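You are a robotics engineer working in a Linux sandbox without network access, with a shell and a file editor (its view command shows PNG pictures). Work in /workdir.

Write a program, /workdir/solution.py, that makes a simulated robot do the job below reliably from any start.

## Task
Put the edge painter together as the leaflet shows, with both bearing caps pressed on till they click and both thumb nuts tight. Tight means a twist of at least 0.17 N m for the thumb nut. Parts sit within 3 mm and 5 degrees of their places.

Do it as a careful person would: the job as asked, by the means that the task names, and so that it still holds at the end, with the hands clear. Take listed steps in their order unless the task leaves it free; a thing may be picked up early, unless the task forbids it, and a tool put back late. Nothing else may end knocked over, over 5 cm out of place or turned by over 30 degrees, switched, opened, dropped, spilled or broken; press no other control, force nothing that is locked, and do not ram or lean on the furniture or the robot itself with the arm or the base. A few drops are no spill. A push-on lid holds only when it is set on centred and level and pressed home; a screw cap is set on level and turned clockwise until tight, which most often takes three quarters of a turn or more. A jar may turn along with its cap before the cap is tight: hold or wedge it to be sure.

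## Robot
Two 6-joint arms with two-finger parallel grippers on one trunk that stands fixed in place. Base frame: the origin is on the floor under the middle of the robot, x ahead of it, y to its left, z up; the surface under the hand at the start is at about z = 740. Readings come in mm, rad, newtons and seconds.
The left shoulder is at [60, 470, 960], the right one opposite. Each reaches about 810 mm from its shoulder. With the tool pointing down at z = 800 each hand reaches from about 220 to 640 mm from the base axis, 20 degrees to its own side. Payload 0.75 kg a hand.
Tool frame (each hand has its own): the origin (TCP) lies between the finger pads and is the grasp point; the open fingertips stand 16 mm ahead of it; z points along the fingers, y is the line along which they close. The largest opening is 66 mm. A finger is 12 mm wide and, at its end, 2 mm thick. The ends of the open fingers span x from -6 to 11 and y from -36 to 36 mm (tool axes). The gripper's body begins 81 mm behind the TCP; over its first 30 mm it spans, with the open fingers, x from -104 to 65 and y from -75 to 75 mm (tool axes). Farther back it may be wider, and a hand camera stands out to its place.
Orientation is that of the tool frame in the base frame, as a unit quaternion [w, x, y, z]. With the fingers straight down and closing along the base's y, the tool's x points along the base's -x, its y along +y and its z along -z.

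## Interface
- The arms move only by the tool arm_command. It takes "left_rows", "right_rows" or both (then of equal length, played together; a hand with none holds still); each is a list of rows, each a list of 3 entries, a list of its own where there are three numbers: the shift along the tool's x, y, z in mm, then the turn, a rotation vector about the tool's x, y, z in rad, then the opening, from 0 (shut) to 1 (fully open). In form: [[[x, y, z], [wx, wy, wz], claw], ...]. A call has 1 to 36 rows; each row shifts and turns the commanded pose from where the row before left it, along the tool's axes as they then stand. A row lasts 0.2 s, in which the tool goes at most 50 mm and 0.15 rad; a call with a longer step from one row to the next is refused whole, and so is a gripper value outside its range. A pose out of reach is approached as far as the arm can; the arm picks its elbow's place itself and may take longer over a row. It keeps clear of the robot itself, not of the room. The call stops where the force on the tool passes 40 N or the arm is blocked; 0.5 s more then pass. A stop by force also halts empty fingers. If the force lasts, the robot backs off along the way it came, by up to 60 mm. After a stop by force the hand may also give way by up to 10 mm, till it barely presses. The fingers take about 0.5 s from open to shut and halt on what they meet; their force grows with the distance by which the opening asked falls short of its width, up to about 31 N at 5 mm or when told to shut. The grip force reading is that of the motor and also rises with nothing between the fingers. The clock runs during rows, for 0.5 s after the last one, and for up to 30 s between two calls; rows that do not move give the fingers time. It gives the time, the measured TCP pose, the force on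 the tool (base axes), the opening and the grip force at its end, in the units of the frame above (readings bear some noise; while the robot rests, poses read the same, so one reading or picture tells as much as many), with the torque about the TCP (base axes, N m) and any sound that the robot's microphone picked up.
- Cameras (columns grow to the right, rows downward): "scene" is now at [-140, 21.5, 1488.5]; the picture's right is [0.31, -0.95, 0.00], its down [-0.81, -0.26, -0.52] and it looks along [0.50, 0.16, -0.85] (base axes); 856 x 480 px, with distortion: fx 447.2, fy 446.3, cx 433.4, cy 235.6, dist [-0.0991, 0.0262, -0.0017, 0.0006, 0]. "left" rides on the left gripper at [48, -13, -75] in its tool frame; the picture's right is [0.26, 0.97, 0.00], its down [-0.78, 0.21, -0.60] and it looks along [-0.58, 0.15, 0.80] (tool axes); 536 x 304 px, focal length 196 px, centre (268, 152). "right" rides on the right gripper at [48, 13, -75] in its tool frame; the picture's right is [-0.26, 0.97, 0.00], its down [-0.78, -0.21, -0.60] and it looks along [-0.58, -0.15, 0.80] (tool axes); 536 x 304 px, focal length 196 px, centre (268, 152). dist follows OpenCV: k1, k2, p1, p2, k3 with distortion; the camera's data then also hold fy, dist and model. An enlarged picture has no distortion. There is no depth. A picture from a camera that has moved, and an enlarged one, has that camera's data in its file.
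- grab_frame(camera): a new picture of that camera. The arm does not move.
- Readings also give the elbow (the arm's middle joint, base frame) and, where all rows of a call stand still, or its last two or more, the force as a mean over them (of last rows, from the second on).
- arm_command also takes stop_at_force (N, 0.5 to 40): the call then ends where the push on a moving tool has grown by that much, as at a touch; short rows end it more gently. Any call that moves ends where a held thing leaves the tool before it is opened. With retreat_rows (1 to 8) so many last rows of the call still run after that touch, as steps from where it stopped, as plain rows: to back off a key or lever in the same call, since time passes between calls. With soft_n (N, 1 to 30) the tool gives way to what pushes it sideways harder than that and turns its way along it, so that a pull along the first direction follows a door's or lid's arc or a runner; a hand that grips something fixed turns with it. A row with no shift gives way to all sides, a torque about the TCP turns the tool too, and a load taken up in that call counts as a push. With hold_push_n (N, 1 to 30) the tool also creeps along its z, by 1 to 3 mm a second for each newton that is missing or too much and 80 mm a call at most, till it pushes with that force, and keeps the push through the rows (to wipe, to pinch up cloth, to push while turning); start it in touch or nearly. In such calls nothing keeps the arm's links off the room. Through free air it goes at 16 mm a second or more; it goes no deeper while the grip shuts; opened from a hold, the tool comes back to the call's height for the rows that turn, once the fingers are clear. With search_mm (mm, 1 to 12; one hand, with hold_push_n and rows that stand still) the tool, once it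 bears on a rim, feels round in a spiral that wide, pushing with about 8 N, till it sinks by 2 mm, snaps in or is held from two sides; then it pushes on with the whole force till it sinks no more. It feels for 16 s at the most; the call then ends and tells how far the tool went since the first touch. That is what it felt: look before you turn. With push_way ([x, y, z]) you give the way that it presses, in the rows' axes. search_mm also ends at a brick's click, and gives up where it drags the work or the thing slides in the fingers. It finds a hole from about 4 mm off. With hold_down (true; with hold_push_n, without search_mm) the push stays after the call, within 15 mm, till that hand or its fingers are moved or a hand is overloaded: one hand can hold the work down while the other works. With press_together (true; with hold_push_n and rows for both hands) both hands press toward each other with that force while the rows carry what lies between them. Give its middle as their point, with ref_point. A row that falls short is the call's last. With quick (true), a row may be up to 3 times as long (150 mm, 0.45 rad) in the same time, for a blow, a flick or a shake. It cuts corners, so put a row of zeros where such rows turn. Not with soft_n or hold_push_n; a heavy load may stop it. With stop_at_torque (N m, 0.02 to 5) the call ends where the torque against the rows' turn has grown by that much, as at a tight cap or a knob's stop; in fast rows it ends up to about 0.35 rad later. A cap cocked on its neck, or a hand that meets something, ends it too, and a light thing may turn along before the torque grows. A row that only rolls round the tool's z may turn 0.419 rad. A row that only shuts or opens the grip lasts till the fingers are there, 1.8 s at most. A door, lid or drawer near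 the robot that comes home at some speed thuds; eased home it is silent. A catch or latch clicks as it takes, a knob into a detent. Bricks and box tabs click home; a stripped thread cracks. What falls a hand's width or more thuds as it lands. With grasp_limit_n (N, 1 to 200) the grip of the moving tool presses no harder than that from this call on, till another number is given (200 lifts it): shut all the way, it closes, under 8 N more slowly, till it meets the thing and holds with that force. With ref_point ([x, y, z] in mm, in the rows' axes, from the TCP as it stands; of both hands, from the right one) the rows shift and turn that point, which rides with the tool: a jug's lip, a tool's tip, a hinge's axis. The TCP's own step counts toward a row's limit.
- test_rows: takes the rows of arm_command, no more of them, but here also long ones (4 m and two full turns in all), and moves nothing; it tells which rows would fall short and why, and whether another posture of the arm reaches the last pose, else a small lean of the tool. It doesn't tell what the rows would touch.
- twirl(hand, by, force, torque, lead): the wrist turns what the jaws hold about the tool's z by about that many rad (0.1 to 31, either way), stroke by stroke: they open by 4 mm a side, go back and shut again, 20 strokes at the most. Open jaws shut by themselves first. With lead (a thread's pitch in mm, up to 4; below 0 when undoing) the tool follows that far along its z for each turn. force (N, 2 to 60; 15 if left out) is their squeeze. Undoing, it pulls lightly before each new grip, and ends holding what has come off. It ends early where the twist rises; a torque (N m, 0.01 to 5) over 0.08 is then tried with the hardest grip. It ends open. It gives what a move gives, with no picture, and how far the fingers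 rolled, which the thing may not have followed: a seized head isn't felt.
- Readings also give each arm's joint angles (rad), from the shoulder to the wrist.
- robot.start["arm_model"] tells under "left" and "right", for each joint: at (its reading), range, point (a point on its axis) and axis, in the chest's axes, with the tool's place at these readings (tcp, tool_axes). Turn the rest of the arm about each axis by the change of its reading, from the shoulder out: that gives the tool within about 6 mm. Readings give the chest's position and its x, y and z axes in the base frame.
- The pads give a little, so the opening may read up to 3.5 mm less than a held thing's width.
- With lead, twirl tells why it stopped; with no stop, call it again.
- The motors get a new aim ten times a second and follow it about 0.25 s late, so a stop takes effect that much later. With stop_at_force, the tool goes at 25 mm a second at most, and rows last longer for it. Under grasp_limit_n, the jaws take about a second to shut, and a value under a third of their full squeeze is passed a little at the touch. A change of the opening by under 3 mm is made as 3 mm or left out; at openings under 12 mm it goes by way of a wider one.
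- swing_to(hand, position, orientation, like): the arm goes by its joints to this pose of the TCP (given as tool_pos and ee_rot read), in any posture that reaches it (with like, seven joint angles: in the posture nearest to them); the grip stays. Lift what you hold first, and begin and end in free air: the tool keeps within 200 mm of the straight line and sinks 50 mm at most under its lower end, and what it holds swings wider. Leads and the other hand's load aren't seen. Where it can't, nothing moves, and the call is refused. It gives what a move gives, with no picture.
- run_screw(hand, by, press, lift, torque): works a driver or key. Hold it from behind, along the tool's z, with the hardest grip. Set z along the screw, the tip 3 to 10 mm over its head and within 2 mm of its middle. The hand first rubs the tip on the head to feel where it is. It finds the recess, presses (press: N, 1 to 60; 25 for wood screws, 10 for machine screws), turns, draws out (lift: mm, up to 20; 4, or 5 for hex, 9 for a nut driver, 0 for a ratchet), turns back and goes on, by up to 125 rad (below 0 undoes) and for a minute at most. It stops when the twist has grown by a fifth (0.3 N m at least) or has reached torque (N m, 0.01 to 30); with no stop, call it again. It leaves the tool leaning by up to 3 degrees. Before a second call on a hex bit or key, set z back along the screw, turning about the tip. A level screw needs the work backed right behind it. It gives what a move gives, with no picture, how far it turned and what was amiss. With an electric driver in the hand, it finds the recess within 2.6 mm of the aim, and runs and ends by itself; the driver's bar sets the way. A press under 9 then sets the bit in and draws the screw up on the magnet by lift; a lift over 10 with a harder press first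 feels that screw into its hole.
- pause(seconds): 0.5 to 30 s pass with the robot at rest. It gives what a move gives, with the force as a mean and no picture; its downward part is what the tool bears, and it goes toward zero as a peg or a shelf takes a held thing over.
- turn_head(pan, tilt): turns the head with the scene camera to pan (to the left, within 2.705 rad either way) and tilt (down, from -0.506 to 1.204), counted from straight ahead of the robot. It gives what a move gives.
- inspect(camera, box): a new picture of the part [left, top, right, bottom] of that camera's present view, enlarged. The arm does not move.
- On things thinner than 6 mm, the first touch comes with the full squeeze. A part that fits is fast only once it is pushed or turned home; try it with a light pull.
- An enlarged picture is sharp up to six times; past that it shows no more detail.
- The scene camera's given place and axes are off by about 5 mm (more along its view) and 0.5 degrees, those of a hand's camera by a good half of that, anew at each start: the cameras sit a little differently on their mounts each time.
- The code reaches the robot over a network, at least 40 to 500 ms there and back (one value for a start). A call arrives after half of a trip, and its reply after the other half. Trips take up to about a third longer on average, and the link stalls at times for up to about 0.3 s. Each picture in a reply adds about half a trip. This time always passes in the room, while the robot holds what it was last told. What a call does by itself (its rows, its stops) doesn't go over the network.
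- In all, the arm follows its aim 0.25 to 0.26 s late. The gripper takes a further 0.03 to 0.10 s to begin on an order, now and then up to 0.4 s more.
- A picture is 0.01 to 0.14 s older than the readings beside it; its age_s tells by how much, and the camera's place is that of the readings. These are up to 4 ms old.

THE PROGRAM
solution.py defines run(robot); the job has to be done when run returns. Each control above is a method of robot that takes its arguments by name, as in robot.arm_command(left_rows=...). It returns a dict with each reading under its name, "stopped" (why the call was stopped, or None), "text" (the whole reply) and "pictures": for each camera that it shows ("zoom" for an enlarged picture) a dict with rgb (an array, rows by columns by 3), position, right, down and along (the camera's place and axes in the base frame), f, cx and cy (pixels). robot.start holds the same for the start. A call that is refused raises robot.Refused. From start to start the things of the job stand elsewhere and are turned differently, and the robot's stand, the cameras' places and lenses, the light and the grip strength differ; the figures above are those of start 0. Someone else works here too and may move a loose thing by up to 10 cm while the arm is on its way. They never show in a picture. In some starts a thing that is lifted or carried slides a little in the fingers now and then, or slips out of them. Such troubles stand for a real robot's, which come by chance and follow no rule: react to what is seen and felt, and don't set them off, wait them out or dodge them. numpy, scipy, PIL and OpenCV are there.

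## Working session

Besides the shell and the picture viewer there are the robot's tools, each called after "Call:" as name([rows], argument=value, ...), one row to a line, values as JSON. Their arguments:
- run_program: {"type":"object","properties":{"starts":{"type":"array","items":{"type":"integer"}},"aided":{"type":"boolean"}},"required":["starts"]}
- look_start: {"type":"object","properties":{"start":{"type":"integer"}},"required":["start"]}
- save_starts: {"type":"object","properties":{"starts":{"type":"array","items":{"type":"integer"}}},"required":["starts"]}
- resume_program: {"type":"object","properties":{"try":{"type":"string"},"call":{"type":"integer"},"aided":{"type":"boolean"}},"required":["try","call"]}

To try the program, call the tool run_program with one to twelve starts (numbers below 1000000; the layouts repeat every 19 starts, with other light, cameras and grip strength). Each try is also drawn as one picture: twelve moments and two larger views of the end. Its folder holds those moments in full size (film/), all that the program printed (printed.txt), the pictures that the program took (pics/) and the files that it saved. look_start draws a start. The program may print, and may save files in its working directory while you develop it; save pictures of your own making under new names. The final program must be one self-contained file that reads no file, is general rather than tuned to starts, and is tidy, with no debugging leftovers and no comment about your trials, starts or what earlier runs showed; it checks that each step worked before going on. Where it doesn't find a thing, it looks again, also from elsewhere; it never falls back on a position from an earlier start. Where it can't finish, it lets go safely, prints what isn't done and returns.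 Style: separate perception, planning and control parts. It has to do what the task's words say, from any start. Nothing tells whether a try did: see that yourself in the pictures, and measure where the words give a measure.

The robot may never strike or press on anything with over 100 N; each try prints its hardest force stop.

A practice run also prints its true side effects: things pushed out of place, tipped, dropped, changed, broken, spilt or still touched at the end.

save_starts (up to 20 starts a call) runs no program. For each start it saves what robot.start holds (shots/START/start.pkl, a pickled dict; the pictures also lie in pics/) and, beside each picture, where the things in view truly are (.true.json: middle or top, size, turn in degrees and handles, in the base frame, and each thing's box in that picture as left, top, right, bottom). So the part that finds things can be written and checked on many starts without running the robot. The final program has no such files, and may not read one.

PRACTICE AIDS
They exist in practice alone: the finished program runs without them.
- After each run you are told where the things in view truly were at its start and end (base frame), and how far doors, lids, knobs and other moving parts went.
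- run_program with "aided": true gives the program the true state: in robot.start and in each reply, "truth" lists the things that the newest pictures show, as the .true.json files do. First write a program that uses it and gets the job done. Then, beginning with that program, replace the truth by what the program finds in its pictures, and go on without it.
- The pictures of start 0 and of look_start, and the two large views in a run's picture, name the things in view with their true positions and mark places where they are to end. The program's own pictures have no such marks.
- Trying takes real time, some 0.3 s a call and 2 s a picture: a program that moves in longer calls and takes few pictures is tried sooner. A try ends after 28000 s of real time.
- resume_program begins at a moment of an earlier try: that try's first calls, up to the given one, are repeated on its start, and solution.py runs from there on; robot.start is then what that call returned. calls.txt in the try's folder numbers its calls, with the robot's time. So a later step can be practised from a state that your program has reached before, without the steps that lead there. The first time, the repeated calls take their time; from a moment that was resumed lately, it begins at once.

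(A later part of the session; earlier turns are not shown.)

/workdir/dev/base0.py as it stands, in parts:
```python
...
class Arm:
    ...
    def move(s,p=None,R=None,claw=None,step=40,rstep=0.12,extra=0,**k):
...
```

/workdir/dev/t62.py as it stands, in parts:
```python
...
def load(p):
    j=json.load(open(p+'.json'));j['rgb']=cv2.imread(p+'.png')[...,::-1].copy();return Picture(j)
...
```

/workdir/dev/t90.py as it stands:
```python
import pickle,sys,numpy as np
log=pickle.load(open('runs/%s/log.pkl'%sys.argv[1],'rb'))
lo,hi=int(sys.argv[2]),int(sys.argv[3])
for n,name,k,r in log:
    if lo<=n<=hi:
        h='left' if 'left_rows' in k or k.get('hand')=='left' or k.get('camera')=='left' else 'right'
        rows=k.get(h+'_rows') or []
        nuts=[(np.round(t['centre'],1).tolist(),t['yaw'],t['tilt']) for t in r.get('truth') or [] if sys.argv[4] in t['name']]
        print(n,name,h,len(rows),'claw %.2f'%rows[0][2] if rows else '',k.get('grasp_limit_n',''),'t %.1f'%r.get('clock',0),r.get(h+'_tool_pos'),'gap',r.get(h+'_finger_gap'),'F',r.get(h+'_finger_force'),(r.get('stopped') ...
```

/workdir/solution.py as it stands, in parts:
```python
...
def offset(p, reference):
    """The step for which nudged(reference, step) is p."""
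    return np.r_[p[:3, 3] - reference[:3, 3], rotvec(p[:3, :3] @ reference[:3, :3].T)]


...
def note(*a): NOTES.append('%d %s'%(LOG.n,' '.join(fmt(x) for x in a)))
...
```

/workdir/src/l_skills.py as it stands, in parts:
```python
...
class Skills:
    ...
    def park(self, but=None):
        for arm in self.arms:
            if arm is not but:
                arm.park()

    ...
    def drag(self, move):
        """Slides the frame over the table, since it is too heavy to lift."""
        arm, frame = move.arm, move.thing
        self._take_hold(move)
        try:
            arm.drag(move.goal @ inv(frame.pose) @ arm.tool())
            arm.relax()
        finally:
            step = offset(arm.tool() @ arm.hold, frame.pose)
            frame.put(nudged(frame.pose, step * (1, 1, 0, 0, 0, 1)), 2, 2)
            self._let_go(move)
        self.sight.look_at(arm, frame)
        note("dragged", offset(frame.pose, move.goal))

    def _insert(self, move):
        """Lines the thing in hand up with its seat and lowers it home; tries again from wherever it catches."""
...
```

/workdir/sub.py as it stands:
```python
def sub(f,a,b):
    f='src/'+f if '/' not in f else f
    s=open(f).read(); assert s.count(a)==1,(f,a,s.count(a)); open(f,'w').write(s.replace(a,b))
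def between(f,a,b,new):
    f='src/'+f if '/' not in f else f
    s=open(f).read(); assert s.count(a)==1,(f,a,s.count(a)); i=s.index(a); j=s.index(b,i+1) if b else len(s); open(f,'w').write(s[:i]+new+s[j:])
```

```bash
cd /workdir; python3 dev/t90.py 068_start261 728 780 cap 2>&1 | cut -c1-230 | head -90
```

```text
728 arm_command right 1 claw 0.47 200.0 t 964.3 [495.5, -64.1, 816.0] gap 31.2 F 0.0  [([443.0, -2.0, 792.0], 94.0, 0), ([490.0, 1.0, 792.0], -86.0, 0), ([315.0, 473.0, 745.0], -90.0, 0), ([370.0, 473.0, 745.0], -90.0, 0), ([315.0
729 arm_command right 1 claw 0.47 200.0 t 965.1 [498.4, -60.9, 822.7] gap 31.2 F 0.1  [([443.0, -2.0, 792.0], 94.0, 0), ([490.0, 1.0, 792.0], -86.0, 0), ([315.0, 473.0, 745.0], -90.0, 0), ([370.0, 473.0, 745.0], -90.0, 0), ([315.0
730 arm_command right 1 claw 0.47 200.0 t 965.9 [497.2, -61.6, 820.9] gap 31.2 F 0.1  [([443.0, -2.0, 792.0], 94.0, 0), ([490.0, 1.0, 792.0], -86.0, 0), ([315.0, 473.0, 745.0], -90.0, 0), ([370.0, 473.0, 745.0], -90.0, 0), ([315.0
731 arm_command right 1 claw 0.47 200.0 t 966.7 [496.7, -61.5, 820.2] gap 31.2 F 0.0  [([443.0, -2.0, 792.0], 94.0, 0), ([490.0, 1.0, 792.0], -86.0, 0), ([315.0, 473.0, 745.0], -90.0, 0), ([370.0, 473.0, 745.0], -90.0, 0), ([315.0
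732 arm_command right 2 claw 0.56 200.0 t 967.9 [496.7, -61.6, 820.0] gap 37.2 F 0.1  [([443.0, -2.0, 792.0], 94.0, 0), ([490.0, 1.0, 792.0], -86.0, 0), ([315.0, 473.0, 745.0], -90.0, 0), ([370.0, 473.0, 745.0], -90.0, 0), ([315.0
733 arm_command right 36 claw 0.56 200.0 t 975.6 [407.1, -418.5, 1048.0] gap 37.2 F 0.0  [([443.0, -2.0, 792.0], 94.0, 0), ([490.0, 1.0, 792.0], -86.0, 0), ([315.0, 473.0, 745.0], -90.0, 0), ([370.0, 473.0, 745.0], -90.0, 0), ([31
734 arm_command right 10 claw 0.56 200.0 t 978.2 [326.6, -470.1, 1052.7] gap 37.2 F 0.0  [([443.0, -2.0, 792.0], 94.0, 0), ([490.0, 1.0, 792.0], -86.0, 0), ([315.0, 473.0, 745.0], -90.0, 0), ([370.0, 473.0, 745.0], -90.0, 0), ([31
735 swing_to right 0   t 979.0 [328.2, -472.2, 1052.0] gap 37.2 F 0.2  [([443.0, -2.0, 792.0], 94.0, 0), ([490.0, 1.0, 792.0], -86.0, 0), ([315.0, 473.0, 745.0], -90.0, 0), ([370.0, 473.0, 745.0], -90.0, 0), ([315.0, 421.0, 745.0]
736 grab_frame right 0   t 0.0 None gap None F None  [([443.0, -2.0, 792.0], 94.0, 0), ([490.0, 1.0, 792.0], -86.0, 0), ([315.0, 473.0, 745.0], -90.0, 0), ([370.0, 473.0, 745.0], -90.0, 0), ([315.0, 421.0, 745.0], -90.0, 0), ([370
737 inspect right 0   t 0.0 None gap None F None  [([443.0, -2.0, 792.0], 94.0, 0), ([490.0, 1.0, 792.0], -86.0, 0), ([315.0, 473.0, 745.0], -90.0, 0), ([370.0, 473.0, 745.0], -90.0, 0), ([315.0, 421.0, 745.0], -90.0, 0), ([370.0,
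738 arm_command left 21 claw 1.00 200.0 t 984.5 [462.3, 22.8, 817.9] gap 66.0 F 0.0  [([443.0, -2.0, 792.0], 94.0, 0), ([490.0, 1.0, 792.0], -86.0, 0)]
739 grab_frame left 0   t 0.0 None gap None F None  [([443.0, -2.0, 792.0], 94.0, 0), ([490.0, 1.0, 792.0], -86.0, 0)]
740 inspect left 0   t 0.0 None gap None F None  [([443.0, -2.0, 792.0], 94.0, 0), ([490.0, 1.0, 792.0], -86.0, 0)]
741 arm_command left 7 claw 1.00 200.0 t 987.3 [464.2, 3.6, 778.3] gap 66.0 F 0.1  [([443.0, -2.0, 792.0], 94.0, 0), ([490.0, 1.0, 792.0], -86.0, 0)]
742 grab_frame left 0   t 0.0 None gap None F None  [([443.0, -2.0, 792.0], 94.0, 0), ([490.0, 1.0, 792.0], -86.0, 0)]
743 inspect left 0   t 0.0 None gap None F None  [([443.0, -2.0, 792.0], 94.0, 0), ([490.0, 1.0, 792.0], -86.0, 0)]
744 arm_command left 1 claw 1.00 200.0 t 988.6 [464.0, 3.3, 778.2] gap 66.0 F 0.1  [([443.0, -2.0, 792.0], 94.0, 0), ([490.0, 1.0, 792.0], -86.0, 0)]
745 arm_command left 1 claw 1.00 200.0 t 989.4 [464.3, 3.1, 777.2] gap 66.0 F 0.0  [([443.0, -2.0, 792.0], 94.0, 0), ([490.0, 1.0, 792.0], -86.0, 0)]
746 arm_command left 3 claw 1.00 200.0 t 990.6 [463.4, 5.0, 773.5] gap 66.0 F 0.0  [([443.0, -2.0, 792.0], 94.0, 0), ([490.0, 1.0, 792.0], -86.0, 0)]
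747 arm_command left 2 claw 0.00 200.0 t 991.7 [462.2, 4.6, 773.3] gap 56.8 F 32.9  [([443.0, -2.0, 792.0], 94.0, 0), ([490.0, 1.0, 792.0], -86.0, 0)]
748 arm_command left 18 claw 0.00 200.0 t 995.9 [427.5, -10.7, 773.1] gap 56.8 F 32.7  [([409.0, -18.0, 792.0], 96.0, 0), ([456.0, -13.0, 792.0], -84.0, 0)]
749 arm_command left 2 claw 0.00 200.0 t 996.9 [427.7, -10.6, 773.3] gap 56.8 F 33.0  [([409.0, -18.0, 792.0], 96.0, 0), ([456.0, -13.0, 792.0], -84.0, 0)]
750 arm_command left 2 claw 1.00 200.0 t 997.9 [429.1, -11.4, 774.6] gap 66.0 F 0.1  [([409.0, -18.0, 792.0], 96.0, 0), ([456.0, -13.0, 792.0], -84.0, 0)]
751 arm_command left 5 claw 1.00 200.0 t 999.4 [431.0, 3.5, 803.6] gap 66.0 F 0.1  [([410.0, -18.0, 792.0], 96.0, 0), ([456.0, -13.0, 792.0], -84.0, 0)]
752 grab_frame left 0   t 0.0 None gap None F None  [([410.0, -18.0, 792.0], 96.0, 0), ([456.0, -13.0, 792.0], -84.0, 0)]
753 inspect left 0   t 0.0 None gap None F None  [([410.0, -18.0, 792.0], 96.0, 0), ([456.0, -13.0, 792.0], -84.0, 0)]
754 arm_command left 22 claw 1.00 200.0 t 1005.6 [335.1, 467.4, 1048.5] gap 66.0 F 0.0  [([410.0, -18.0, 792.0], 96.0, 0), ([456.0, -13.0, 792.0], -84.0, 0), ([315.0, 473.0, 745.0], -90.0, 0), ([370.0, 473.0, 745.0], -90.0, 0), ([
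755 swing_to left 0   t 1006.4 [335.0, 467.5, 1049.5] gap 66.0 F 0.0  [([410.0, -18.0, 792.0], 96.0, 0), ([456.0, -13.0, 792.0], -84.0, 0), ([315.0, 473.0, 745.0], -90.0, 0), ([370.0, 473.0, 745.0], -90.0, 0), ([315.0, 421.0, 745.
756 arm_command right 21 claw 1.00 200.0 t 1011.1 [434.6, -34.3, 832.4] gap 66.0 F 0.1  [([410.0, -18.0, 792.0], 96.0, 0), ([456.0, -13.0, 792.0], -84.0, 0), ([315.0, 473.0, 745.0], -90.0, 0), ([370.0, 473.0, 745.0], -90.0, 0), ([
757 grab_frame right 0   t 0.0 None gap None F None  [([410.0, -18.0, 792.0], 96.0, 0), ([456.0, -13.0, 792.0], -84.0, 0), ([315.0, 473.0, 745.0], -90.0, 0), ([370.0, 473.0, 745.0], -90.0, 0), ([315.0, 421.0, 745.0], -90.0, 0), ([
758 inspect right 0   t 0.0 None gap None F None  [([410.0, -18.0, 792.0], 96.0, 0), ([456.0, -13.0, 792.0], -84.0, 0), ([315.0, 473.0, 745.0], -90.0, 0), ([370.0, 473.0, 745.0], -90.0, 0), ([315.0, 421.0, 745.0], -90.0, 0), ([370
759 arm_command right 7 claw 1.00 200.0 t 1014.1 [438.7, -19.8, 790.4] gap 66.0 F 0.1  [([410.0, -18.0, 792.0], 96.0, 0), ([456.0, -13.0, 792.0], -84.0, 0), ([315.0, 473.0, 745.0], -90.0, 0), ([370.0, 473.0, 745.0], -90.0, 0), ([3
760 grab_frame right 0   t 0.0 None gap None F None  [([410.0, -18.0, 792.0], 96.0, 0), ([456.0, -13.0, 792.0], -84.0, 0), ([315.0, 473.0, 745.0], -90.0, 0), ([370.0, 473.0, 745.0], -90.0, 0), ([315.0, 421.0, 745.0], -90.0, 0), ([
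761 inspect right 0   t 0.0 None gap None F None  [([410.0, -18.0, 792.0], 96.0, 0), ([456.0, -13.0, 792.0], -84.0, 0), ([315.0, 473.0, 745.0], -90.0, 0), ([370.0, 473.0, 745.0], -90.0, 0), ([315.0, 421.0, 745.0], -90.0, 0), ([370
762 arm_command right 1 claw 1.00 200.0 t 1015.8 [436.2, -21.1, 791.7] gap 66.0 F 0.0  [([410.0, -18.0, 792.0], 96.0, 0), ([456.0, -13.0, 792.0], -84.0, 0), ([315.0, 473.0, 745.0], -90.0, 0), ([370.0, 473.0, 745.0], -90.0, 0), ([3
763 arm_command right 1 claw 1.00 200.0 t 1016.5 [436.6, -20.8, 791.8] gap 66.0 F 0.0  [([410.0, -18.0, 792.0], 96.0, 0), ([456.0, -13.0, 792.0], -84.0, 0), ([315.0, 473.0, 745.0], -90.0, 0), ([370.0, 473.0, 745.0], -90.0, 0), ([3
764 arm_command right 4 claw 1.00 200.0 t 1017.9 [435.2, -22.2, 783.7] gap 66.0 F 0.0  [([410.0, -18.0, 792.0], 96.0, 0), ([456.0, -13.0, 792.0], -84.0, 0), ([315.0, 473.0, 745.0], -90.0, 0), ([370.0, 473.0, 745.0], -90.0, 0), ([3
765 arm_command right 2 claw 0.00 200.0 t 1019.1 [435.5, -22.0, 782.9] gap 57.0 F 33.1  [([410.0, -18.0, 792.0], 96.0, 0), ([456.0, -13.0, 792.0], -84.0, 0), ([315.0, 473.0, 745.0], -90.0, 0), ([370.0, 473.0, 745.0], -90.0, 0), ([
766 arm_command right 11 claw 0.00 200.0 t 1021.9 [416.1, -37.8, 782.7] gap 56.8 F 32.8  [([390.0, -34.0, 792.0], 97.0, 0), ([437.0, -28.0, 792.0], -83.0, 0), ([315.0, 473.0, 745.0], -90.0, 0), ([370.0, 473.0, 745.0], -90.0, 0), (
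767 arm_command right 1 claw 0.00 200.0 t 1022.6 [416.0, -37.8, 782.6] gap 56.8 F 32.6  [([390.0, -34.0, 792.0], 97.0, 0), ([437.0, -28.0, 792.0], -83.0, 0), ([315.0, 473.0, 745.0], -90.0, 0), ([370.0, 473.0, 745.0], -90.0, 0), ([
768 arm_command right 2 claw 1.00 200.0 t 1023.6 [416.1, -37.8, 782.6] gap 66.0 F 0.1  [([390.0, -34.0, 792.0], 97.0, 0), ([437.0, -28.0, 792.0], -83.0, 0), ([315.0, 473.0, 745.0], -90.0, 0), ([370.0, 473.0, 745.0], -90.0, 0), ([3
769 arm_command right 5 claw 1.00 200.0 t 1025.2 [418.3, -48.1, 813.5] gap 66.0 F 0.1  [([390.0, -34.0, 792.0], 97.0, 0), ([437.0, -28.0, 792.0], -83.0, 0), ([315.0, 473.0, 745.0], -90.0, 0), ([370.0, 473.0, 745.0], -90.0, 0), ([3
770 grab_frame right 0   t 0.0 None gap None F None  [([390.0, -34.0, 792.0], 97.0, 0), ([437.0, -28.0, 792.0], -83.0, 0), ([315.0, 473.0, 745.0], -90.0, 0), ([370.0, 473.0, 745.0], -90.0, 0), ([315.0, 421.0, 745.0], -90.0, 0), ([
771 inspect right 0   t 0.0 None gap None F None  [([390.0, -34.0, 792.0], 97.0, 0), ([437.0, -28.0, 792.0], -83.0, 0), ([315.0, 473.0, 745.0], -90.0, 0), ([370.0, 473.0, 745.0], -90.0, 0), ([315.0, 421.0, 745.0], -90.0, 0), ([370
772 grab_frame right 0   t 0.0 None gap None F None  [([390.0, -34.0, 792.0], 97.0, 0), ([437.0, -28.0, 792.0], -83.0, 0), ([315.0, 473.0, 745.0], -90.0, 0), ([370.0, 473.0, 745.0], -90.0, 0), ([315.0, 421.0, 745.0], -90.0, 0), ([
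773 inspect right 0   t 0.0 None gap None F None  [([390.0, -34.0, 792.0], 97.0, 0), ([437.0, -28.0, 792.0], -83.0, 0), ([315.0, 473.0, 745.0], -90.0, 0), ([370.0, 473.0, 745.0], -90.0, 0), ([315.0, 421.0, 745.0], -90.0, 0), ([370
774 arm_command right 36 claw 0.47 200.0 t 1035.1 [444.5, -84.7, 852.5] gap 31.0 F 0.0  [([341.0, -113.0, 745.0], -136.0, 90), ([546.0, 13.0, 745.0], -64.0, 90), ([315.0, 473.0, 745.0], -90.0, 0), ([370.0, 473.0, 745.0], -90.0, 0)
775 arm_command right 7 claw 0.47 200.0 t 1037.0 [446.8, -89.3, 842.1] gap 31.0 F 0.2  [([341.0, -113.0, 745.0], -136.0, 90), ([546.0, 13.0, 745.0], -64.0, 90), ([315.0, 473.0, 745.0], -90.0, 0), ([370.0, 473.0, 745.0], -90.0, 0),
776 grab_frame right 0   t 0.0 None gap None F None  [([341.0, -113.0, 745.0], -136.0, 90), ([546.0, 13.0, 745.0], -64.0, 90), ([315.0, 473.0, 745.0], -90.0, 0), ([370.0, 473.0, 745.0], -90.0, 0), ([315.0, 421.0, 745.0], -90.0, 0)
777 inspect right 0   t 0.0 None gap None F None  [([341.0, -113.0, 745.0], -136.0, 90), ([546.0, 13.0, 745.0], -64.0, 90), ([315.0, 473.0, 745.0], -90.0, 0), ([370.0, 473.0, 745.0], -90.0, 0), ([315.0, 421.0, 745.0], -90.0, 0), (
778 arm_command right 1 claw 0.47 200.0 t 1039.1 [446.8, -89.1, 841.4] gap 31.0 F 0.0  [([341.0, -113.0, 745.0], -136.0, 90), ([546.0, 13.0, 745.0], -64.0, 90), ([315.0, 473.0, 745.0], -90.0, 0), ([370.0, 473.0, 745.0], -90.0, 0),
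779 arm_command right 2 claw 0.47 200.0 t 1040.1 [446.5, -89.6, 840.5] gap 31.0 F 0.0  [([341.0, -113.0, 745.0], -136.0, 90), ([546.0, 13.0, 745.0], -64.0, 90), ([315.0, 473.0, 745.0], -90.0, 0), ([370.0, 473.0, 745.0], -90.0, 0),
780 arm_command right 2 claw 0.47 200.0 t 1041.1 [446.5, -89.6, 840.5] gap 31.0 F 0.2  [([341.0, -113.0, 745.0], -136.0, 90), ([546.0, 13.0, 745.0], -64.0, 90), ([315.0, 473.0, 745.0], -90.0, 0), ([370.0, 473.0, 745.0], -90.0, 0),
```

```bash
cd /workdir; cat dev/t90.py; for n in frame roller trough deck nut wiper; do echo == $n; python3 dev/t90.py 068_start261 772 775 $n 2>&1 | cut -c1-250; done
```

```text
import pickle,sys,numpy as np
log=pickle.load(open('runs/%s/log.pkl'%sys.argv[1],'rb'))
lo,hi=int(sys.argv[2]),int(sys.argv[3])
for n,name,k,r in log:
    if lo<=n<=hi:
        h='left' if 'left_rows' in k or k.get('hand')=='left' or k.get('camera')=='left' else 'right'
        rows=k.get(h+'_rows') or []
        nuts=[(np.round(t['centre'],1).tolist(),t['yaw'],t['tilt']) for t in r.get('truth') or [] if sys.argv[4] in t['name']]
        print(n,name,h,len(rows),'claw %.2f'%rows[0][2] if rows else '',k.get('grasp_limit_n',''),'t %.1f'%r.get('clock',0),r.get(h+'_tool_pos'),'gap',r.get(h+'_finger_gap'),'F',r.get(h+'_finger_force'),(r.get('stopped') or '')[:45],nuts)
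== frame
772 grab_frame right 0   t 0.0 None gap None F None  [([414.0, -31.0, 772.0], -83.0, 0)]
773 inspect right 0   t 0.0 None gap None F None  [([414.0, -31.0, 772.0], -83.0, 0)]
774 arm_command right 36 claw 0.47 200.0 t 1035.1 [444.5, -84.7, 852.5] gap 31.0 F 0.0  [([413.0, -32.0, 772.0], -83.0, 0)]
775 arm_command right 7 claw 0.47 200.0 t 1037.0 [446.8, -89.3, 842.1] gap 31.0 F 0.2  [([413.0, -32.0, 772.0], -83.0, 0)]
== roller
772 grab_frame right 0   t 0.0 None gap None F None  [([414.0, -31.0, 779.0], -83.0, 9), ([446.0, 175.0, 754.0], -87.0, 0)]
773 inspect right 0   t 0.0 None gap None F None  [([414.0, -31.0, 779.0], -83.0, 9), ([446.0, 175.0, 754.0], -87.0, 0)]
774 arm_command right 36 claw 0.47 200.0 t 1035.1 [444.5, -84.7, 852.5] gap 31.0 F 0.0  [([413.0, -32.0, 779.0], -83.0, 9), ([446.0, 175.0, 754.0], -87.0, 0)]
775 arm_command right 7 claw 0.47 200.0 t 1037.0 [446.8, -89.3, 842.1] gap 31.0 F 0.2  [([413.0, -32.0, 779.0], -83.0, 9), ([446.0, 175.0, 754.0], -87.0, 0)]
== trough
772 grab_frame right 0   t 0.0 None gap None F None  [([414.0, -31.0, 763.0], -83.0, 0)]
773 inspect right 0   t 0.0 None gap None F None  [([414.0, -31.0, 763.0], -83.0, 0)]
774 arm_command right 36 claw 0.47 200.0 t 1035.1 [444.5, -84.7, 852.5] gap 31.0 F 0.0  [([413.0, -31.0, 763.0], -83.0, 0)]
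775 arm_command right 7 claw 0.47 200.0 t 1037.0 [446.8, -89.3, 842.1] gap 31.0 F 0.2  [([413.0, -31.0, 763.0], -83.0, 0)]
== deck
772 grab_frame right 0   t 0.0 None gap None F None  [([414.0, -30.0, 798.0], -83.0, 0)]
773 inspect right 0   t 0.0 None gap None F None  [([414.0, -30.0, 798.0], -83.0, 0)]
774 arm_command right 36 claw 0.47 200.0 t 1035.1 [444.5, -84.7, 852.5] gap 31.0 F 0.0  [([413.0, -32.0, 798.0], -83.0, 0)]
775 arm_command right 7 claw 0.47 200.0 t 1037.0 [446.8, -89.3, 842.1] gap 31.0 F 0.2  [([413.0, -32.0, 798.0], -83.0, 0)]
== nut
772 grab_frame right 0   t 0.0 None gap None F None  [([529.0, 229.0, 747.0], 71.0, 0), ([449.0, -89.0, 802.0], -122.0, 0)]
773 inspect right 0   t 0.0 None gap None F None  [([529.0, 229.0, 747.0], 71.0, 0), ([449.0, -89.0, 802.0], -122.0, 0)]
774 arm_command right 36 claw 0.47 200.0 t 1035.1 [444.5, -84.7, 852.5] gap 31.0 F 0.0  [([529.0, 229.0, 747.0], 71.0, 0), ([448.0, -90.0, 802.0], -122.0, 0)]
775 arm_command right 7 claw 0.47 200.0 t 1037.0 [446.8, -89.3, 842.1] gap 31.0 F 0.2  [([529.0, 229.0, 747.0], 71.0, 0), ([448.0, -90.0, 802.0], -122.0, 0)]
== wiper
772 grab_frame right 0   t 0.0 None gap None F None  [([418.0, -56.0, 775.0], 97.0, 0)]
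773 inspect right 0   t 0.0 None gap None F None  [([418.0, -56.0, 775.0], 97.0, 0)]
774 arm_command right 36 claw 0.47 200.0 t 1035.1 [444.5, -84.7, 852.5] gap 31.0 F 0.0  [([417.0, -57.0, 775.0], 97.0, 0)]
775 arm_command right 7 claw 0.47 200.0 t 1037.0 [446.8, -89.3, 842.1] gap 31.0 F 0.2  [([417.0, -57.0, 775.0], 97.0, 0)]
```

```bash
cd /workdir; cat src/k_arm.py
```

```text
# ======================================================================== control: one arm

class Arm:
    """One arm. Poses that it is given or tells are true ones, as far as its calibration knows.

    Each joint trails its command by a play that depends on the way it last moved. The arm learns these lags, and
    commands a joint that is to stay put to the middle of its play.
    """
    STIFFNESS = np.array([250.0, 165.0, 320.0, 150.0, 150.0, 50.0])
    SCATTER = np.array([0.8, 0.0, 3.0, 2.5, 2.8, 3.0]) * 1e-3
    SHOULDER, LIGHT_PUSH = np.eye(6)[1], 0.012
    GENTLE_GRIP, FULL_GRIP = 8.0, 200.0

    def __init__(self, robot, world, hand):
        self.robot, self.world, self.hand = robot, world, hand
        self.linkage = Linkage(hand)
        self.calibration = Calibration(self.linkage)
        self.q, self.aim, self.claw, self.gap = None, None, 1.0, Gripper.WIDEST
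        self.load, self.hold, self.load_width, self.gentle = None, None, 0.0, False
        self.calibrated = False
        self.lags, self.home = np.zeros((2, 6)), pose(self.linkage.shoulder + (270, 0, 90), rot(EY * np.pi))
        self._note(robot.start)
        self.given_mount = inv(self.linkage.tool(self.q)) @ Picture(robot.start["pictures"][hand]).camera
        self.mount, self.mount_covariance = self.given_mount, spread(3.5, 0.3)

    def _note(self, reply):
        w, *xyz = reply[self.hand + "_ee_rot"]
        tool = pose(reply[self.hand + "_tool_pos"], Rotation.from_quat([*xyz, w]).as_matrix())
        self._note_joints(self.linkage.fused(np.delete(reply[self.hand + "_joint angles"], 2), tool))
        self.gap = float(reply[self.hand + "_finger_gap"])
        self.world.sounds += str(reply.get("heard") or "")

    def _note_joints(self, q):
        self.calibration.fade(0.0 if self.q is None else norm(q - self.q))
        self.q = q

    def note_camera(self, camera):
        self._note_joints(self.linkage.fused(self.q, camera @ inv(self.given_mount)))

    def tool(self):
        return self.calibration.tool(self.q)

    def joints(self, tool):
        q = self.calibration.joints(tool)
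        if not self.linkage.allows(q, -0.04):
            raise OutOfReach("the arm can't reach a pose")
        return q

    def _command(self, q, way):
        """The command that brings each joint to q if it moves forward (way 1), backward (-1) or not at all (0)."""
        load = self.linkage.loads(q)[1]
        lags = self.lags + 1e-3 * np.array([[-3.3, 1.3 * load - 4, -3.3, -2.8, -6, -5], [2.9, 4 * load + 13, 15, 4, 4, 3]])
        return q - (lags[0] * (1 + way) + lags[1] * (1 - way)) / 2

    def _learn(self, wanted, way):
        miss = (self.q - wanted).clip(-0.008, 0.008) * (0.3, 0.3, 0.3, 0.2, 0.2, 0.2)
        self.lags = (self.lags + miss * np.array([way > 0.9, way < -0.9])).clip(-0.015, 0.015)

    def jump(self, q):
        """Goes by the joints. This also makes the command known again after the robot has changed it."""
        command = self._command(q, np.zeros(6))
        aim = self.linkage.tool(command)
        x, y, z, w = Rotation.from_matrix(aim[:3, :3]).as_quat().tolist()
        try:
            reply = self.robot.swing_to(hand=self.hand, position=aim[:3, 3].tolist(), orientation=[w, x, y, z],
                                        like=np.insert(command, 2, 0).tolist())
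        except self.robot.Refused:
            self.aim = self.linkage.tool(self.q) if self.aim is None else self.aim
            return
        self._note(reply)
        self.aim = self.linkage.tool(self.q) if reply["stopped"] else aim

    def _play(self, aims, rest, **options):
        """Commands the poses in turn, a row each, and some rows that stand still. Tells why the robot stopped, if it did."""
        steps = [inv(before) @ after for before, after in zip([self.aim] + aims, aims)]
        rows = [[step[:3, 3].tolist(), rotvec(step).tolist(), self.claw] for step in steps + [np.eye(4)] * rest]
        limit = self.GENTLE_GRIP if self.gentle and self.load is not None else self.FULL_GRIP
        for first in range(0, len(rows), 36):
            try:
                reply = self.robot.arm_command(**{self.hand + "_rows": rows[first:first + 36]}, grasp_limit_n=limit, **options)
                self._note(reply)
            except self.robot.Refused as refusal:
                reply = {"stopped": str(refusal)}
            if reply["stopped"]:
                self.aim = self.linkage.tool(self.q)
                self.jump(self.q)
                return reply["stopped"]
        self.aim = aims[-1] if aims else self.aim

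    def _send(self, commands, pace, rest=1):
        """Leads the command through joint angles, by at most pace mm a row."""
        aims = [self.aim]
        for command in commands:
            start, step = aims[-1], offset(self.linkage.tool(command), aims[-1])
            count = int(max(norm(step[:3]) / pace, norm(step[3:]) / 0.14)) + 1
            aims += [nudged(start, step * (k + 1) / count) for k in range(count)]
        reason = self._play(aims[1:], rest)
        if self.load is not None and self.gap < self.load_width - 5:
            name, self.load.held, self.load = self.load.kind.name, False, None
            raise Trouble("the %s slipped out of the fingers" % name)
        if reason:
            note("stopped", reason)
            raise Trouble("the %s arm was stopped on its way" % self.hand)

    def _follow(self, path, pace, free=True):
        """Goes through joint readings."""
        steps = np.diff([self.q, *path], axis=0)
        ways = np.tanh(steps * len(path) / 0.003)
        commands = [self._command(q, way) for q, way in zip(path, ways)]
        if norm(offset(self.linkage.tool(self._command(self.q, ways[0])), self.aim)[:3]) > pace:
            self._send([self._command(self.q, 0.8 * ways[0])], 40, 0)
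        self._send(commands, pace)
        if free:
            self._learn(path[-1], ways[-1])

    def _line(self, tool):
        start = self.tool()
        step = offset(tool, start)
        count = int(max(norm(step[:3]) / 15, norm(step[3:]) / 0.1)) + 1
        return [self.joints(nudged(start, step * (k + 1) / count)) for k in range(count)]

    def slide(self, tool, pace=18.0, free=True):
        """Goes straight to a pose."""
        self._follow(self._line(tool), pace, free)

    def drag(self, tool):
        """Goes straight to a pose with a thing that rubs on the table."""
        self._send([self._command(q, np.zeros(6)) for q in self._line(tool)], 5.0, 2)

    def _skin(self):
        points = Gripper.shape(Gripper.WIDEST).skin
        return points if self.load is None else np.vstack([points, apply(self.hold, self.load.kind.shape.skin)])

    def _raised(self, q):
        """The posture lifted till hand and load are above all things, and drawn in as far as that needs."""
        tool, skin = self.calibration.tool(q), self._skin()
        lift = max(World.ABOVE_ALL - apply(tool, skin)[:, 2].min(), 0)
        inward = unit((self.linkage.shoulder - tool[:3, 3]) * (1, 1, 0))
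        for pull in range(0, 120, 5):
            place = pose(lift * EZ + pull * inward) @ tool
            raised = self.calibration.joints(place)
            if self.linkage.allows(raised, -0.04) and (self.world.mat is None or self.world.room(apply(place, skin)).min() > 8):
                return raised
        return q

    def travel(self, tool):
        """Goes over all things to a pose."""
        goal = self.joints(tool)
        first, last = self._raised(self.q), self._raised(goal)
        count = int(np.abs(last - first).max() / 0.12) + 1
        path = [self._raised(first + (last - first) * k / count) for k in range(count + 1)]
        path = [q for q in path if min(norm(q - self.q), norm(q - goal)) > 0.01]
        self._follow(path + [goal], 48.0 if self.load is None else 35.0)

    @property
    def parked(self):
        return self.aim is not None and norm(self.tool()[:3, 3] - self.home[:3, 3]) < 40

    def park(self):
        """Goes to rest at its own side, out of the scene camera's view."""
        if not self.parked:
            if self.aim is not None:
                self.travel(self.home)
            self.jump(self.joints(self.home))

    def _lowered(self, q, height):
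        """The posture in which the shoulder alone has brought the tool to a height."""
        q = q.copy()
        for _ in range(2):
            q[1] += (height - self.calibration.tool(q)[2, 3]) / self.linkage.jacobian(q)[2, 1]
        return q

    def poise(self, tool, above, pace=12.0):
        """Goes to where the shoulder alone still has to lower the tool by some mm to reach the pose."""
        self.slide(self.calibration.tool(self._lowered(self.joints(tool), tool[2, 3] + above)), pace)

    def line_up(self, tool, above, size, tolerance):
        """Hovers some mm above a pose, and trims the other joints till lowering the shoulder alone would meet it.

        size is that of the thing in hand.
        """
        weights, level = np.diag([1, 1, 1, 15 + 0.3 * size, 15 + 0.3 * size, size]), tool[2, 3]
        for attempt in range(12):
            landing = self._lowered(self.q, level)
            error = weights @ offset(tool @ shift(z=12), self.calibration.tool(landing) @ shift(z=12))
            if norm(error) < tolerance * (1 + 0.1 * attempt) and self.tool()[2, 3] < level + above + 6:
                break
            jacobian = weights @ self.linkage.jacobian(landing)
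            reach = np.linalg.norm(jacobian - np.outer(jacobian[:, 1], jacobian[2] / jacobian[2, 1]), axis=0)
            options = []
            for used in list(itertools.product((0, 1), (1,), (0, 1), (0, 1), (0, 1), (0, 1)))[1:]:
                step = np.linalg.lstsq(jacobian * used, error, rcond=None)[0]
                options.append((norm(jacobian @ step - error) ** 2 + 0.4 * norm(self.SCATTER * reach * used) ** 2, step * used))
            wanted = self.q + 0.85 * min(options, key=lambda option: option[0])[1] * (1 - self.SHOULDER)
            if not -3 < self.calibration.tool(wanted)[2, 3] - level - above < 5:
                wanted = self._lowered(wanted, level + above)
            way = np.sign(wanted - self.q)
            self._send([self._command(wanted, way + 0.25 * (-1) ** attempt * self.SHOULDER * (way == 0))], 40, int(way[1] != 0))
            self._learn(wanted, way)
        note("lined up", attempt, norm(error), self.tool()[2, 3] - level)

    def lower(self, height, push=0.0):
        """Lowers the tool with the shoulder alone, and commands that joint farther by the angle push.

        Tells how far above the height the tool has come to rest.
        """
        start = self.q
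        self._send([self._command(start, 0.8 * self.SHOULDER)], 40, 0)
        self._send([self._command(self._lowered(start, height) + push * self.SHOULDER, self.SHOULDER)], 5.0)
        return self.tool()[2, 3] - height

    def settle(self, tool, tolerance):
        """Comes down to a pose from just above it, and again if that ends too far off."""
        overshoot = 0.0
        for attempt in range(3):
            if attempt:
                self.poise(tool, 5.0)
            self.line_up(tool, 5.0, 10, tolerance)
            overshoot = np.clip(-self.lower(tool[2, 3] + overshoot), 0, 3)
            note("settled", offset(self.tool(), tool))
            if np.abs(offset(self.tool(), tool)[:3]).max() < 1.3 + tolerance:
                break

    def rub(self, tool, radius, floor):
        """Leads the tool round a small level circle about a pose, step by step, till it has sunk to the height floor.

        The wrist alone does this; the other joints keep up their push.
        """
        angles = np.linspace(0, 2 * np.pi, 9) + radius
        circle = radius * np.column_stack([np.cos(angles), np.sin(angles), 0 * angles])
        by_wrist = np.vstack([np.zeros((3, 3)), np.linalg.inv(self.linkage.jacobian(self.q)[[0, 1, 5], 3:])])
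        centre = self.linkage.joints(self.aim) + by_wrist @ (0.8 * offset(tool, self.tool())[[0, 1, 5]].clip(-3, 3))
        for command in (*(centre + circle @ by_wrist.T), centre):
            if self.tool()[2, 3] > floor:
                self._send([command], 40, 0)

    def press(self, force, pace=5.0):
        """Bears down from a touch with about this force."""
        torques = self.linkage.jacobian(self.q)[2] * -1e-3 * force
        self._send([self._command(self.q, np.zeros(6)) + torques / self.STIFFNESS], pace, 3)

    def relax(self):
        self._send([self._command(self.q, np.zeros(6))], 20, 0)

    def roll(self, angle, aside=0.0, pace=0.148, rest=0, **options):
        """Turns the hand about a line along the fingers, aside of the TCP toward its x. Tells why it was stopped, if it was."""
        count = int(abs(angle) / pace) + 1
        aims = [self.aim @ shift(aside) @ turn(EZ, angle * (k + 1) / count) @ shift(-aside) for k in range(count)]
        return self._play(aims, rest, **options)

    def open_to(self, gap):
        self.claw = float(np.clip(gap / Gripper.WIDEST, 0, 1))
        self._send([], 1, 2)

    def shut_on(self, width):
        """Shuts the fingers, and tells whether they hold something of that width."""
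        self.open_to(0)
        return -4.5 < self.gap - width < 2

    def take(self, thing, width, hold):
        self.load, self.load_width, self.hold, self.gentle, thing.held = thing, width, hold, False, True

    def release(self, gap):
        if self.load is not None:
            self.load.held, self.load = False, None
        self.open_to(gap)
```

```bash
cd /workdir; python3 - <<'E'
import pickle,numpy as np
log=pickle.load(open('runs/068_start261/log.pkl','rb'))
for n,name,k,r in log:
    if n in (769,774,775):
        print(n,name,{a:b for a,b in k.items() if 'rows' not in a})
        print((r.get('text') or '')[:900])
        for t in r.get('truth') or []:
            if 'cap' in t['name']: print(t)
E
grep -n "^7[67][0-9] " runs/068_start261/notes.txt | cut -c1-200; ls runs/068_start261 | head; sed -n 770,778p runs/068_start261/calls.txt | cut -c1-300
```

```text
769 arm_command {'grasp_limit_n': 200.0}
clock: 1025.2
left_tool_pos: [335.8, 468.4, 1051.4]
left_ee_rot: [0.002, -0.008, 0.999, 0.038]
left_contact_force: [-0.6, 0.9, -0.4]
left_wrist_torque: [-0.02, -0.03, 0.03]
left_finger_gap: 66.0
left_finger_force: 0.1
left_joint angles: [0.059, -0.274, 0.0, 1.894, -0.075, 1.524, 0.079]
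left_elbow: [36.0, 471.0, 1264.9]
right_tool_pos: [418.3, -48.1, 813.5]
right_ee_rot: [-0.119, 0.673, 0.726, 0.082]
right_contact_force: [2.6, 3.0, -0.8]
right_wrist_torque: [0.1, -0.06, 0.0]
right_finger_gap: 66.0
right_finger_force: 0.1
right_joint angles: [0.778, 0.766, 0.0, 1.255, 0.297, 0.986, 2.126]
right_elbow: [238.0, -294.0, 1135.2]
right joints allow a turn about the tool's z of: [0.873, -5.061]
chest position: [-0.0, 0.2, 960.0]
chest axes: [[1.0, 0.0, 0.0], [0.0, 1.0, 0.0], [0.0, 0.0, 1.0]]
head pan, tilt: [-0.002, 0.85]
{'name': 'bearing cap', 'centre': [390.0, -34.0, 792.0], 'size': [30.0, 10.0, 12.0], 'yaw': 97.0, 'tilt': 0, 'foot_top_z': [786.0, 798.0]}
{'name': 'bearing cap', 'centre': [437.0, -28.0, 792.0], 'size': [30.0, 10.0, 12.0], 'yaw': -83.0, 'tilt': 0, 'foot_top_z': [786.0, 798.0]}
{'name': 'rivet cap', 'centre': [315.0, 473.0, 745.0], 'size': [14.0, 14.0, 10.0], 'yaw': -90.0, 'tilt': 0, 'foot_top_z': [740.0, 750.0]}
{'name': 'rivet cap', 'centre': [370.0, 473.0, 745.0], 'size': [14.0, 14.0, 10.0], 'yaw': -90.0, 'tilt': 0, 'foot_top_z': [740.0, 750.0]}
{'name': 'rivet cap', 'centre': [315.0, 421.0, 745.0], 'size': [14.0, 14.0, 10.0], 'yaw': -90.0, 'tilt': 0, 'foot_top_z': [740.0, 750.0]}
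{'name': 'rivet cap', 'centre': [370.0, 421.0, 745.0], 'size': [14.0, 14.0, 10.0], 'yaw': -90.0, 'tilt': 0, 'foot_top_z': [740.0, 750.0]}
{'name': 'rivet cap', 'centre': [315.0, 525.0, 745.0], 'size': [14.0, 14.0, 10.0], 'yaw': -90.0, 'tilt': 0, 'foot_top_z': [740.0, 750.0]}
{'name': 'rivet cap', 'centre': [370.0, 525.0, 745.0], 'size': [14.0, 14.0, 10.0], 'yaw': -90.0, 'tilt': 0, 'foot_top_z': [740.0, 750.0]}
774 arm_command {'grasp_limit_n': 200.0}
clock: 1035.1
left_tool_pos: [335.9, 468.7, 1051.9]
left_ee_rot: [0.002, -0.005, 0.999, 0.038]
left_contact_force: [-1.2, 0.4, -0.5]
left_wrist_torque: [0.04, -0.07, 0.0]
left_finger_gap: 66.0
left_finger_force: 0.1
left_joint angles: [0.059, -0.274, 0.0, 1.892, -0.075, 1.525, 0.073]
left_elbow: [36.0, 471.0, 1264.9]
right_tool_pos: [444.5, -84.7, 852.5]
right_ee_rot: [-0.025, 0.984, -0.172, -0.025]
right_contact_force: [-0.6, -0.3, -0.2]
right_wrist_torque: [0.01, 0.06, 0.02]
right_finger_gap: 31.0
right_finger_force: 0.0
right_joint angles: [0.761, 0.777, 0.0, 1.066, 0.073, 1.286, -2.054]
right_elbow: [243.0, -296.1, 1132.0]
right joints allow a turn about the tool's z of: [5.061, -0.873]
chest position: [-0.0, 0.2, 960.0]
chest axes: [[1.0, 0.0, 0.0], [0.0, 1.0, 0.0], [0.0, 0.0, 1.0]]
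head pan, tilt: [-0.002, 0.85]
heard: pop, pop
{'name': 'bearing cap', 'centre': [341.0, -113.0, 745.0], 'size': [30.0, 10.0, 12.0], 'yaw': -136.0, 'tilt': 90, 'foot_top_z': [740.0, 750.0]}
{'name': 'bearing cap', 'centre': [546.0, 13.0, 745.0], 'size': [30.0, 10.0, 12.0], 'yaw': -64.0, 'tilt': 90, 'foot_top_z': [740.0, 750.0]}
{'name': 'rivet cap', 'centre': [315.0, 473.0, 745.0], 'size': [14.0, 14.0, 10.0], 'yaw': -90.0, 'tilt': 0, 'foot_top_z': [740.0, 750.0]}
{'name': 'rivet cap', 'centre': [370.0, 473.0, 745.0], 'size': [14.0, 14.0, 10.0], 'yaw': -90.0, 'tilt': 0, 'foot_top_z': [740.0, 750.0]}
{'name': 'rivet cap', 'centre': [315.0, 421.0, 745.0], 'size': [14.0, 14.0, 10.0], 'yaw': -90.0, 'tilt': 0, 'foot_top_z': [740.0, 750.0]}
{'name': 'rivet cap', 'centre': [370.0, 421.0, 745.0], 'size': [14.0, 14.0, 10.0], 'yaw': -90.0, 'tilt': 0, 'foot_top_z': [740.0, 750.0]}
{'name': 'rivet cap', 'centre': [315.0, 525.0, 745.0], 'size': [14.0, 14.0, 10.0], 'yaw': -90.0, 'tilt': 0, 'foot_top_z': [740.0, 750.0]}
775 arm_command {'grasp_limit_n': 200.0}
clock: 1037.0
left_tool_pos: [336.0, 468.7, 1052.0]
left_ee_rot: [0.002, -0.005, 0.999, 0.038]
left_contact_force: [-1.2, 0.1, -1.2]
left_wrist_torque: [-0.04, -0.08, 0.01]
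left_finger_gap: 66.0
left_finger_force: 0.1
left_joint angles: [0.059, -0.274, 0.0, 1.892, -0.075, 1.525, 0.073]
left_elbow: [36.0, 471.0, 1264.9]
right_tool_pos: [446.8, -89.3, 842.1]
right_ee_rot: [-0.016, 0.992, 0.127, -0.015]
right_contact_force: [0.8, -0.3, 0.9]
right_wrist_torque: [-0.06, 0.06, 0.03]
right_finger_gap: 31.0
right_finger_force: 0.2
right_joint angles: [0.761, 0.798, 0.0, 1.061, 0.045, 1.288, -2.648]
right_elbow: [246.0, -293.0, 1126.9]
right joints allow a turn about the tool's z of: [5.585, -0.349]
chest position: [-0.0, 0.2, 960.0]
chest axes: [[1.0, 0.0, 0.0], [0.0, 1.0, 0.0], [0.0, 0.0, 1.0]]
head pan, tilt: [-0.002, 0.85]
{'name': 'bearing cap', 'centre': [341.0, -113.0, 745.0], 'size': [30.0, 10.0, 12.0], 'yaw': -136.0, 'tilt': 90, 'foot_top_z': [740.0, 750.0]}
{'name': 'bearing cap', 'centre': [546.0, 13.0, 745.0], 'size': [30.0, 10.0, 12.0], 'yaw': -64.0, 'tilt': 90, 'foot_top_z': [740.0, 750.0]}
{'name': 'rivet cap', 'centre': [315.0, 473.0, 745.0], 'size': [14.0, 14.0, 10.0], 'yaw': -90.0, 'tilt': 0, 'foot_top_z': [740.0, 750.0]}
{'name': 'rivet cap', 'centre': [370.0, 473.0, 745.0], 'size': [14.0, 14.0, 10.0], 'yaw': -90.0, 'tilt': 0, 'foot_top_z': [740.0, 750.0]}
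{'name': 'rivet cap', 'centre': [315.0, 421.0, 745.0], 'size': [14.0, 14.0, 10.0], 'yaw': -90.0, 'tilt': 0, 'foot_top_z': [740.0, 750.0]}
{'name': 'rivet cap', 'centre': [370.0, 421.0, 745.0], 'size': [14.0, 14.0, 10.0], 'yaw': -90.0, 'tilt': 0, 'foot_top_z': [740.0, 750.0]}
{'name': 'rivet cap', 'centre': [315.0, 525.0, 745.0], 'size': [14.0, 14.0, 10.0], 'yaw': -90.0, 'tilt': 0, 'foot_top_z': [740.0, 750.0]}
622:761 look right [-0.1 0.0 -0.3 | -0.0 -0.0 -0.0] sup 0.75 n 1876 fr72 1.0s
623:761    measured 0.73 0.73 0.00
624:762 lined up 1 0.48 8.09
625:764 settled [0.7 0.9 0.0 | -0.7 0.4 1.5]
626:765   shut 57.00 33.10
627:771 look right [-0.2 0.2 0.3 | -0.0 0.0 0.0] sup 0.76 n 2179 fr72 1.1s
628:771    measured 0.73 0.73 0.00
629:771 dragged [10.9 0.2 -0.4 | 0.3 -0.0 0.7]
630:773 look right [-0.1 0.0 -0.0 | 0.0 -0.0 -0.0] sup 0.80 n 1334 fr76 1.3s
631:773    measured 0.77 0.78 0.78
632:773 seated thumb nut [-0.3 0.2 -0.4 | -1.1 2.0 0.2] 0.77 322
633:773 STATE screw
634:774 EXTRA arm_command None {'heard': 'pop, pop'}
635:777 look right [0.2 -0.0 -0.2 | -0.0 -0.0 -0.0] sup 0.75 n 2804 fr71 cr85 1.1s
636:777    measured 0.71 0.71 0.00
L014.jpg
L023.jpg
L026.jpg
L029.jpg
L040.jpg
L049.jpg
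L053.jpg
L056.jpg
L059.jpg
L062.jpg
770 1025.2 s grab_frame
771 1025.3 s inspect
772 1026.4 s grab_frame
773 1026.5 s inspect
774 1035.1 s arm_command
775 1037.0 s arm_command
776 1037.1 s grab_frame
777 1037.2 s inspect
778 1039.1 s arm_command
```

```bash
cd /workdir; python3 - <<'E'
from sub import *
sub('src/l_skills.py','''        note("dragged", offset(frame.pose, move.goal))
''','''        note("dragged", offset(frame.pose, move.goal))
        arm.park()
''')
E
cat dev/x41.py; cat mk.sh final.sh; ./mk.sh dev/x41.py; python3 -c "import ast;ast.parse(open('solution.py').read())"; grep -n "def drag" -A16 solution.py | tail -18
```

```text
def force_out(job):
    p=job.planner;prices=Planner._building_prices
    def bad(s,sites):
        d=np.min([np.linalg.norm((sites[:,:3,3]-a.linkage.shoulder)[:,:2],axis=1) for a in s.arms],0)
        return np.where((d>612)&(d<650),0.0,60.0)
    Planner._building_prices=bad
    try:
        job.skills.park();note('FORCED from',job.world.frame.pose[:2,3]);job._bring_frame();note('FORCED to',job.world.frame.pose[:2,3])
    except Trouble as t: note('FORCED failed',t);job.skills.withdraw()
    finally: Planner._building_prices=prices
def hook_force():
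    install,screw=Job._install,Skills.screw;done=[]
    def stage(): return layout_of(LOG.start['truth'])%6
    def install3(s,thing):
        if not done and s.parts.index(thing)=={0:2,1:4,2:6,3:7,4:99,5:8}[stage()]: done.append(1);force_out(s)
        install(s,thing)
    def screw3(s,nut):
        if not done and stage()==4: done.append(1);force_out(JOB)
        screw(s,nut)
    Job._install,Skills.screw=install3,screw3
hook_force()
#!/bin/bash
cat src/[a-z]_*.py dev/truth.py dev/harness.py "$@" > solution.py; python3 -m py_compile solution.py
#!/bin/bash
python3 - <<'PY'
import glob,re
s=''.join(open(f).read() for f in sorted(glob.glob('/workdir/src/[a-z]_*.py')))
s=re.sub(r'(?m)^\s*?note\(.*\n','',s) if False else ''.join(l for l in s.splitlines(True) if not l.lstrip().startswith('note('))
s=re.sub(r'\n+(# =====)',r'\n\n\n\1',s)
s=re.sub(r'\n{4,}','\n\n\n',s)
s=re.sub(r'(?m)(?<=[^\n])\n+(class |def )',lambda m:'\n\n\n'+m.group(1),s)
s=re.sub(r'(?m)^(# =====.*)\n\n\n',r'\1\n\n',s)
open('/workdir/solution.py','w').write(s)
PY
python3 -m py_compile solution.py && cp solution.py old/final_$(date +%H%M).py
--
2432:    def drag2(s,m): describe(m);drag(s,m)
2433-    Sight.look,Sight._measure,Skills.transfer,Skills.drag=look2,measure2,transfer2,drag2
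2434-main=run
2435-def run(robot):
2436-    global LOG
2437-    LOG=Log(robot);hook();t0=time.time()
2438-    try: main(LOG)
2439-    except Exception:
2440-        import traceback;note(traceback.format_exc());print(traceback.format_exc()[-700:])
2441-    finally:
2442-        print('calls',LOG.n,'clock %.0f real %.0f'%(LOG.clock,time.time()-t0))
2443-        open('notes.txt','w').write('\n'.join(NOTES)+'\n')
2444-        pickle.dump(LOG.log,open('log.pkl','wb'));pickle.dump(LOOKS,open('looks.pkl','wb'))
2445-import io,base64
2446-def _kinds(): return {k:v for k,v in globals().items() if isinstance(v,Kind)}
2447-class _P(pickle.Pickler):
2448-    def persistent_id(s,o):
```

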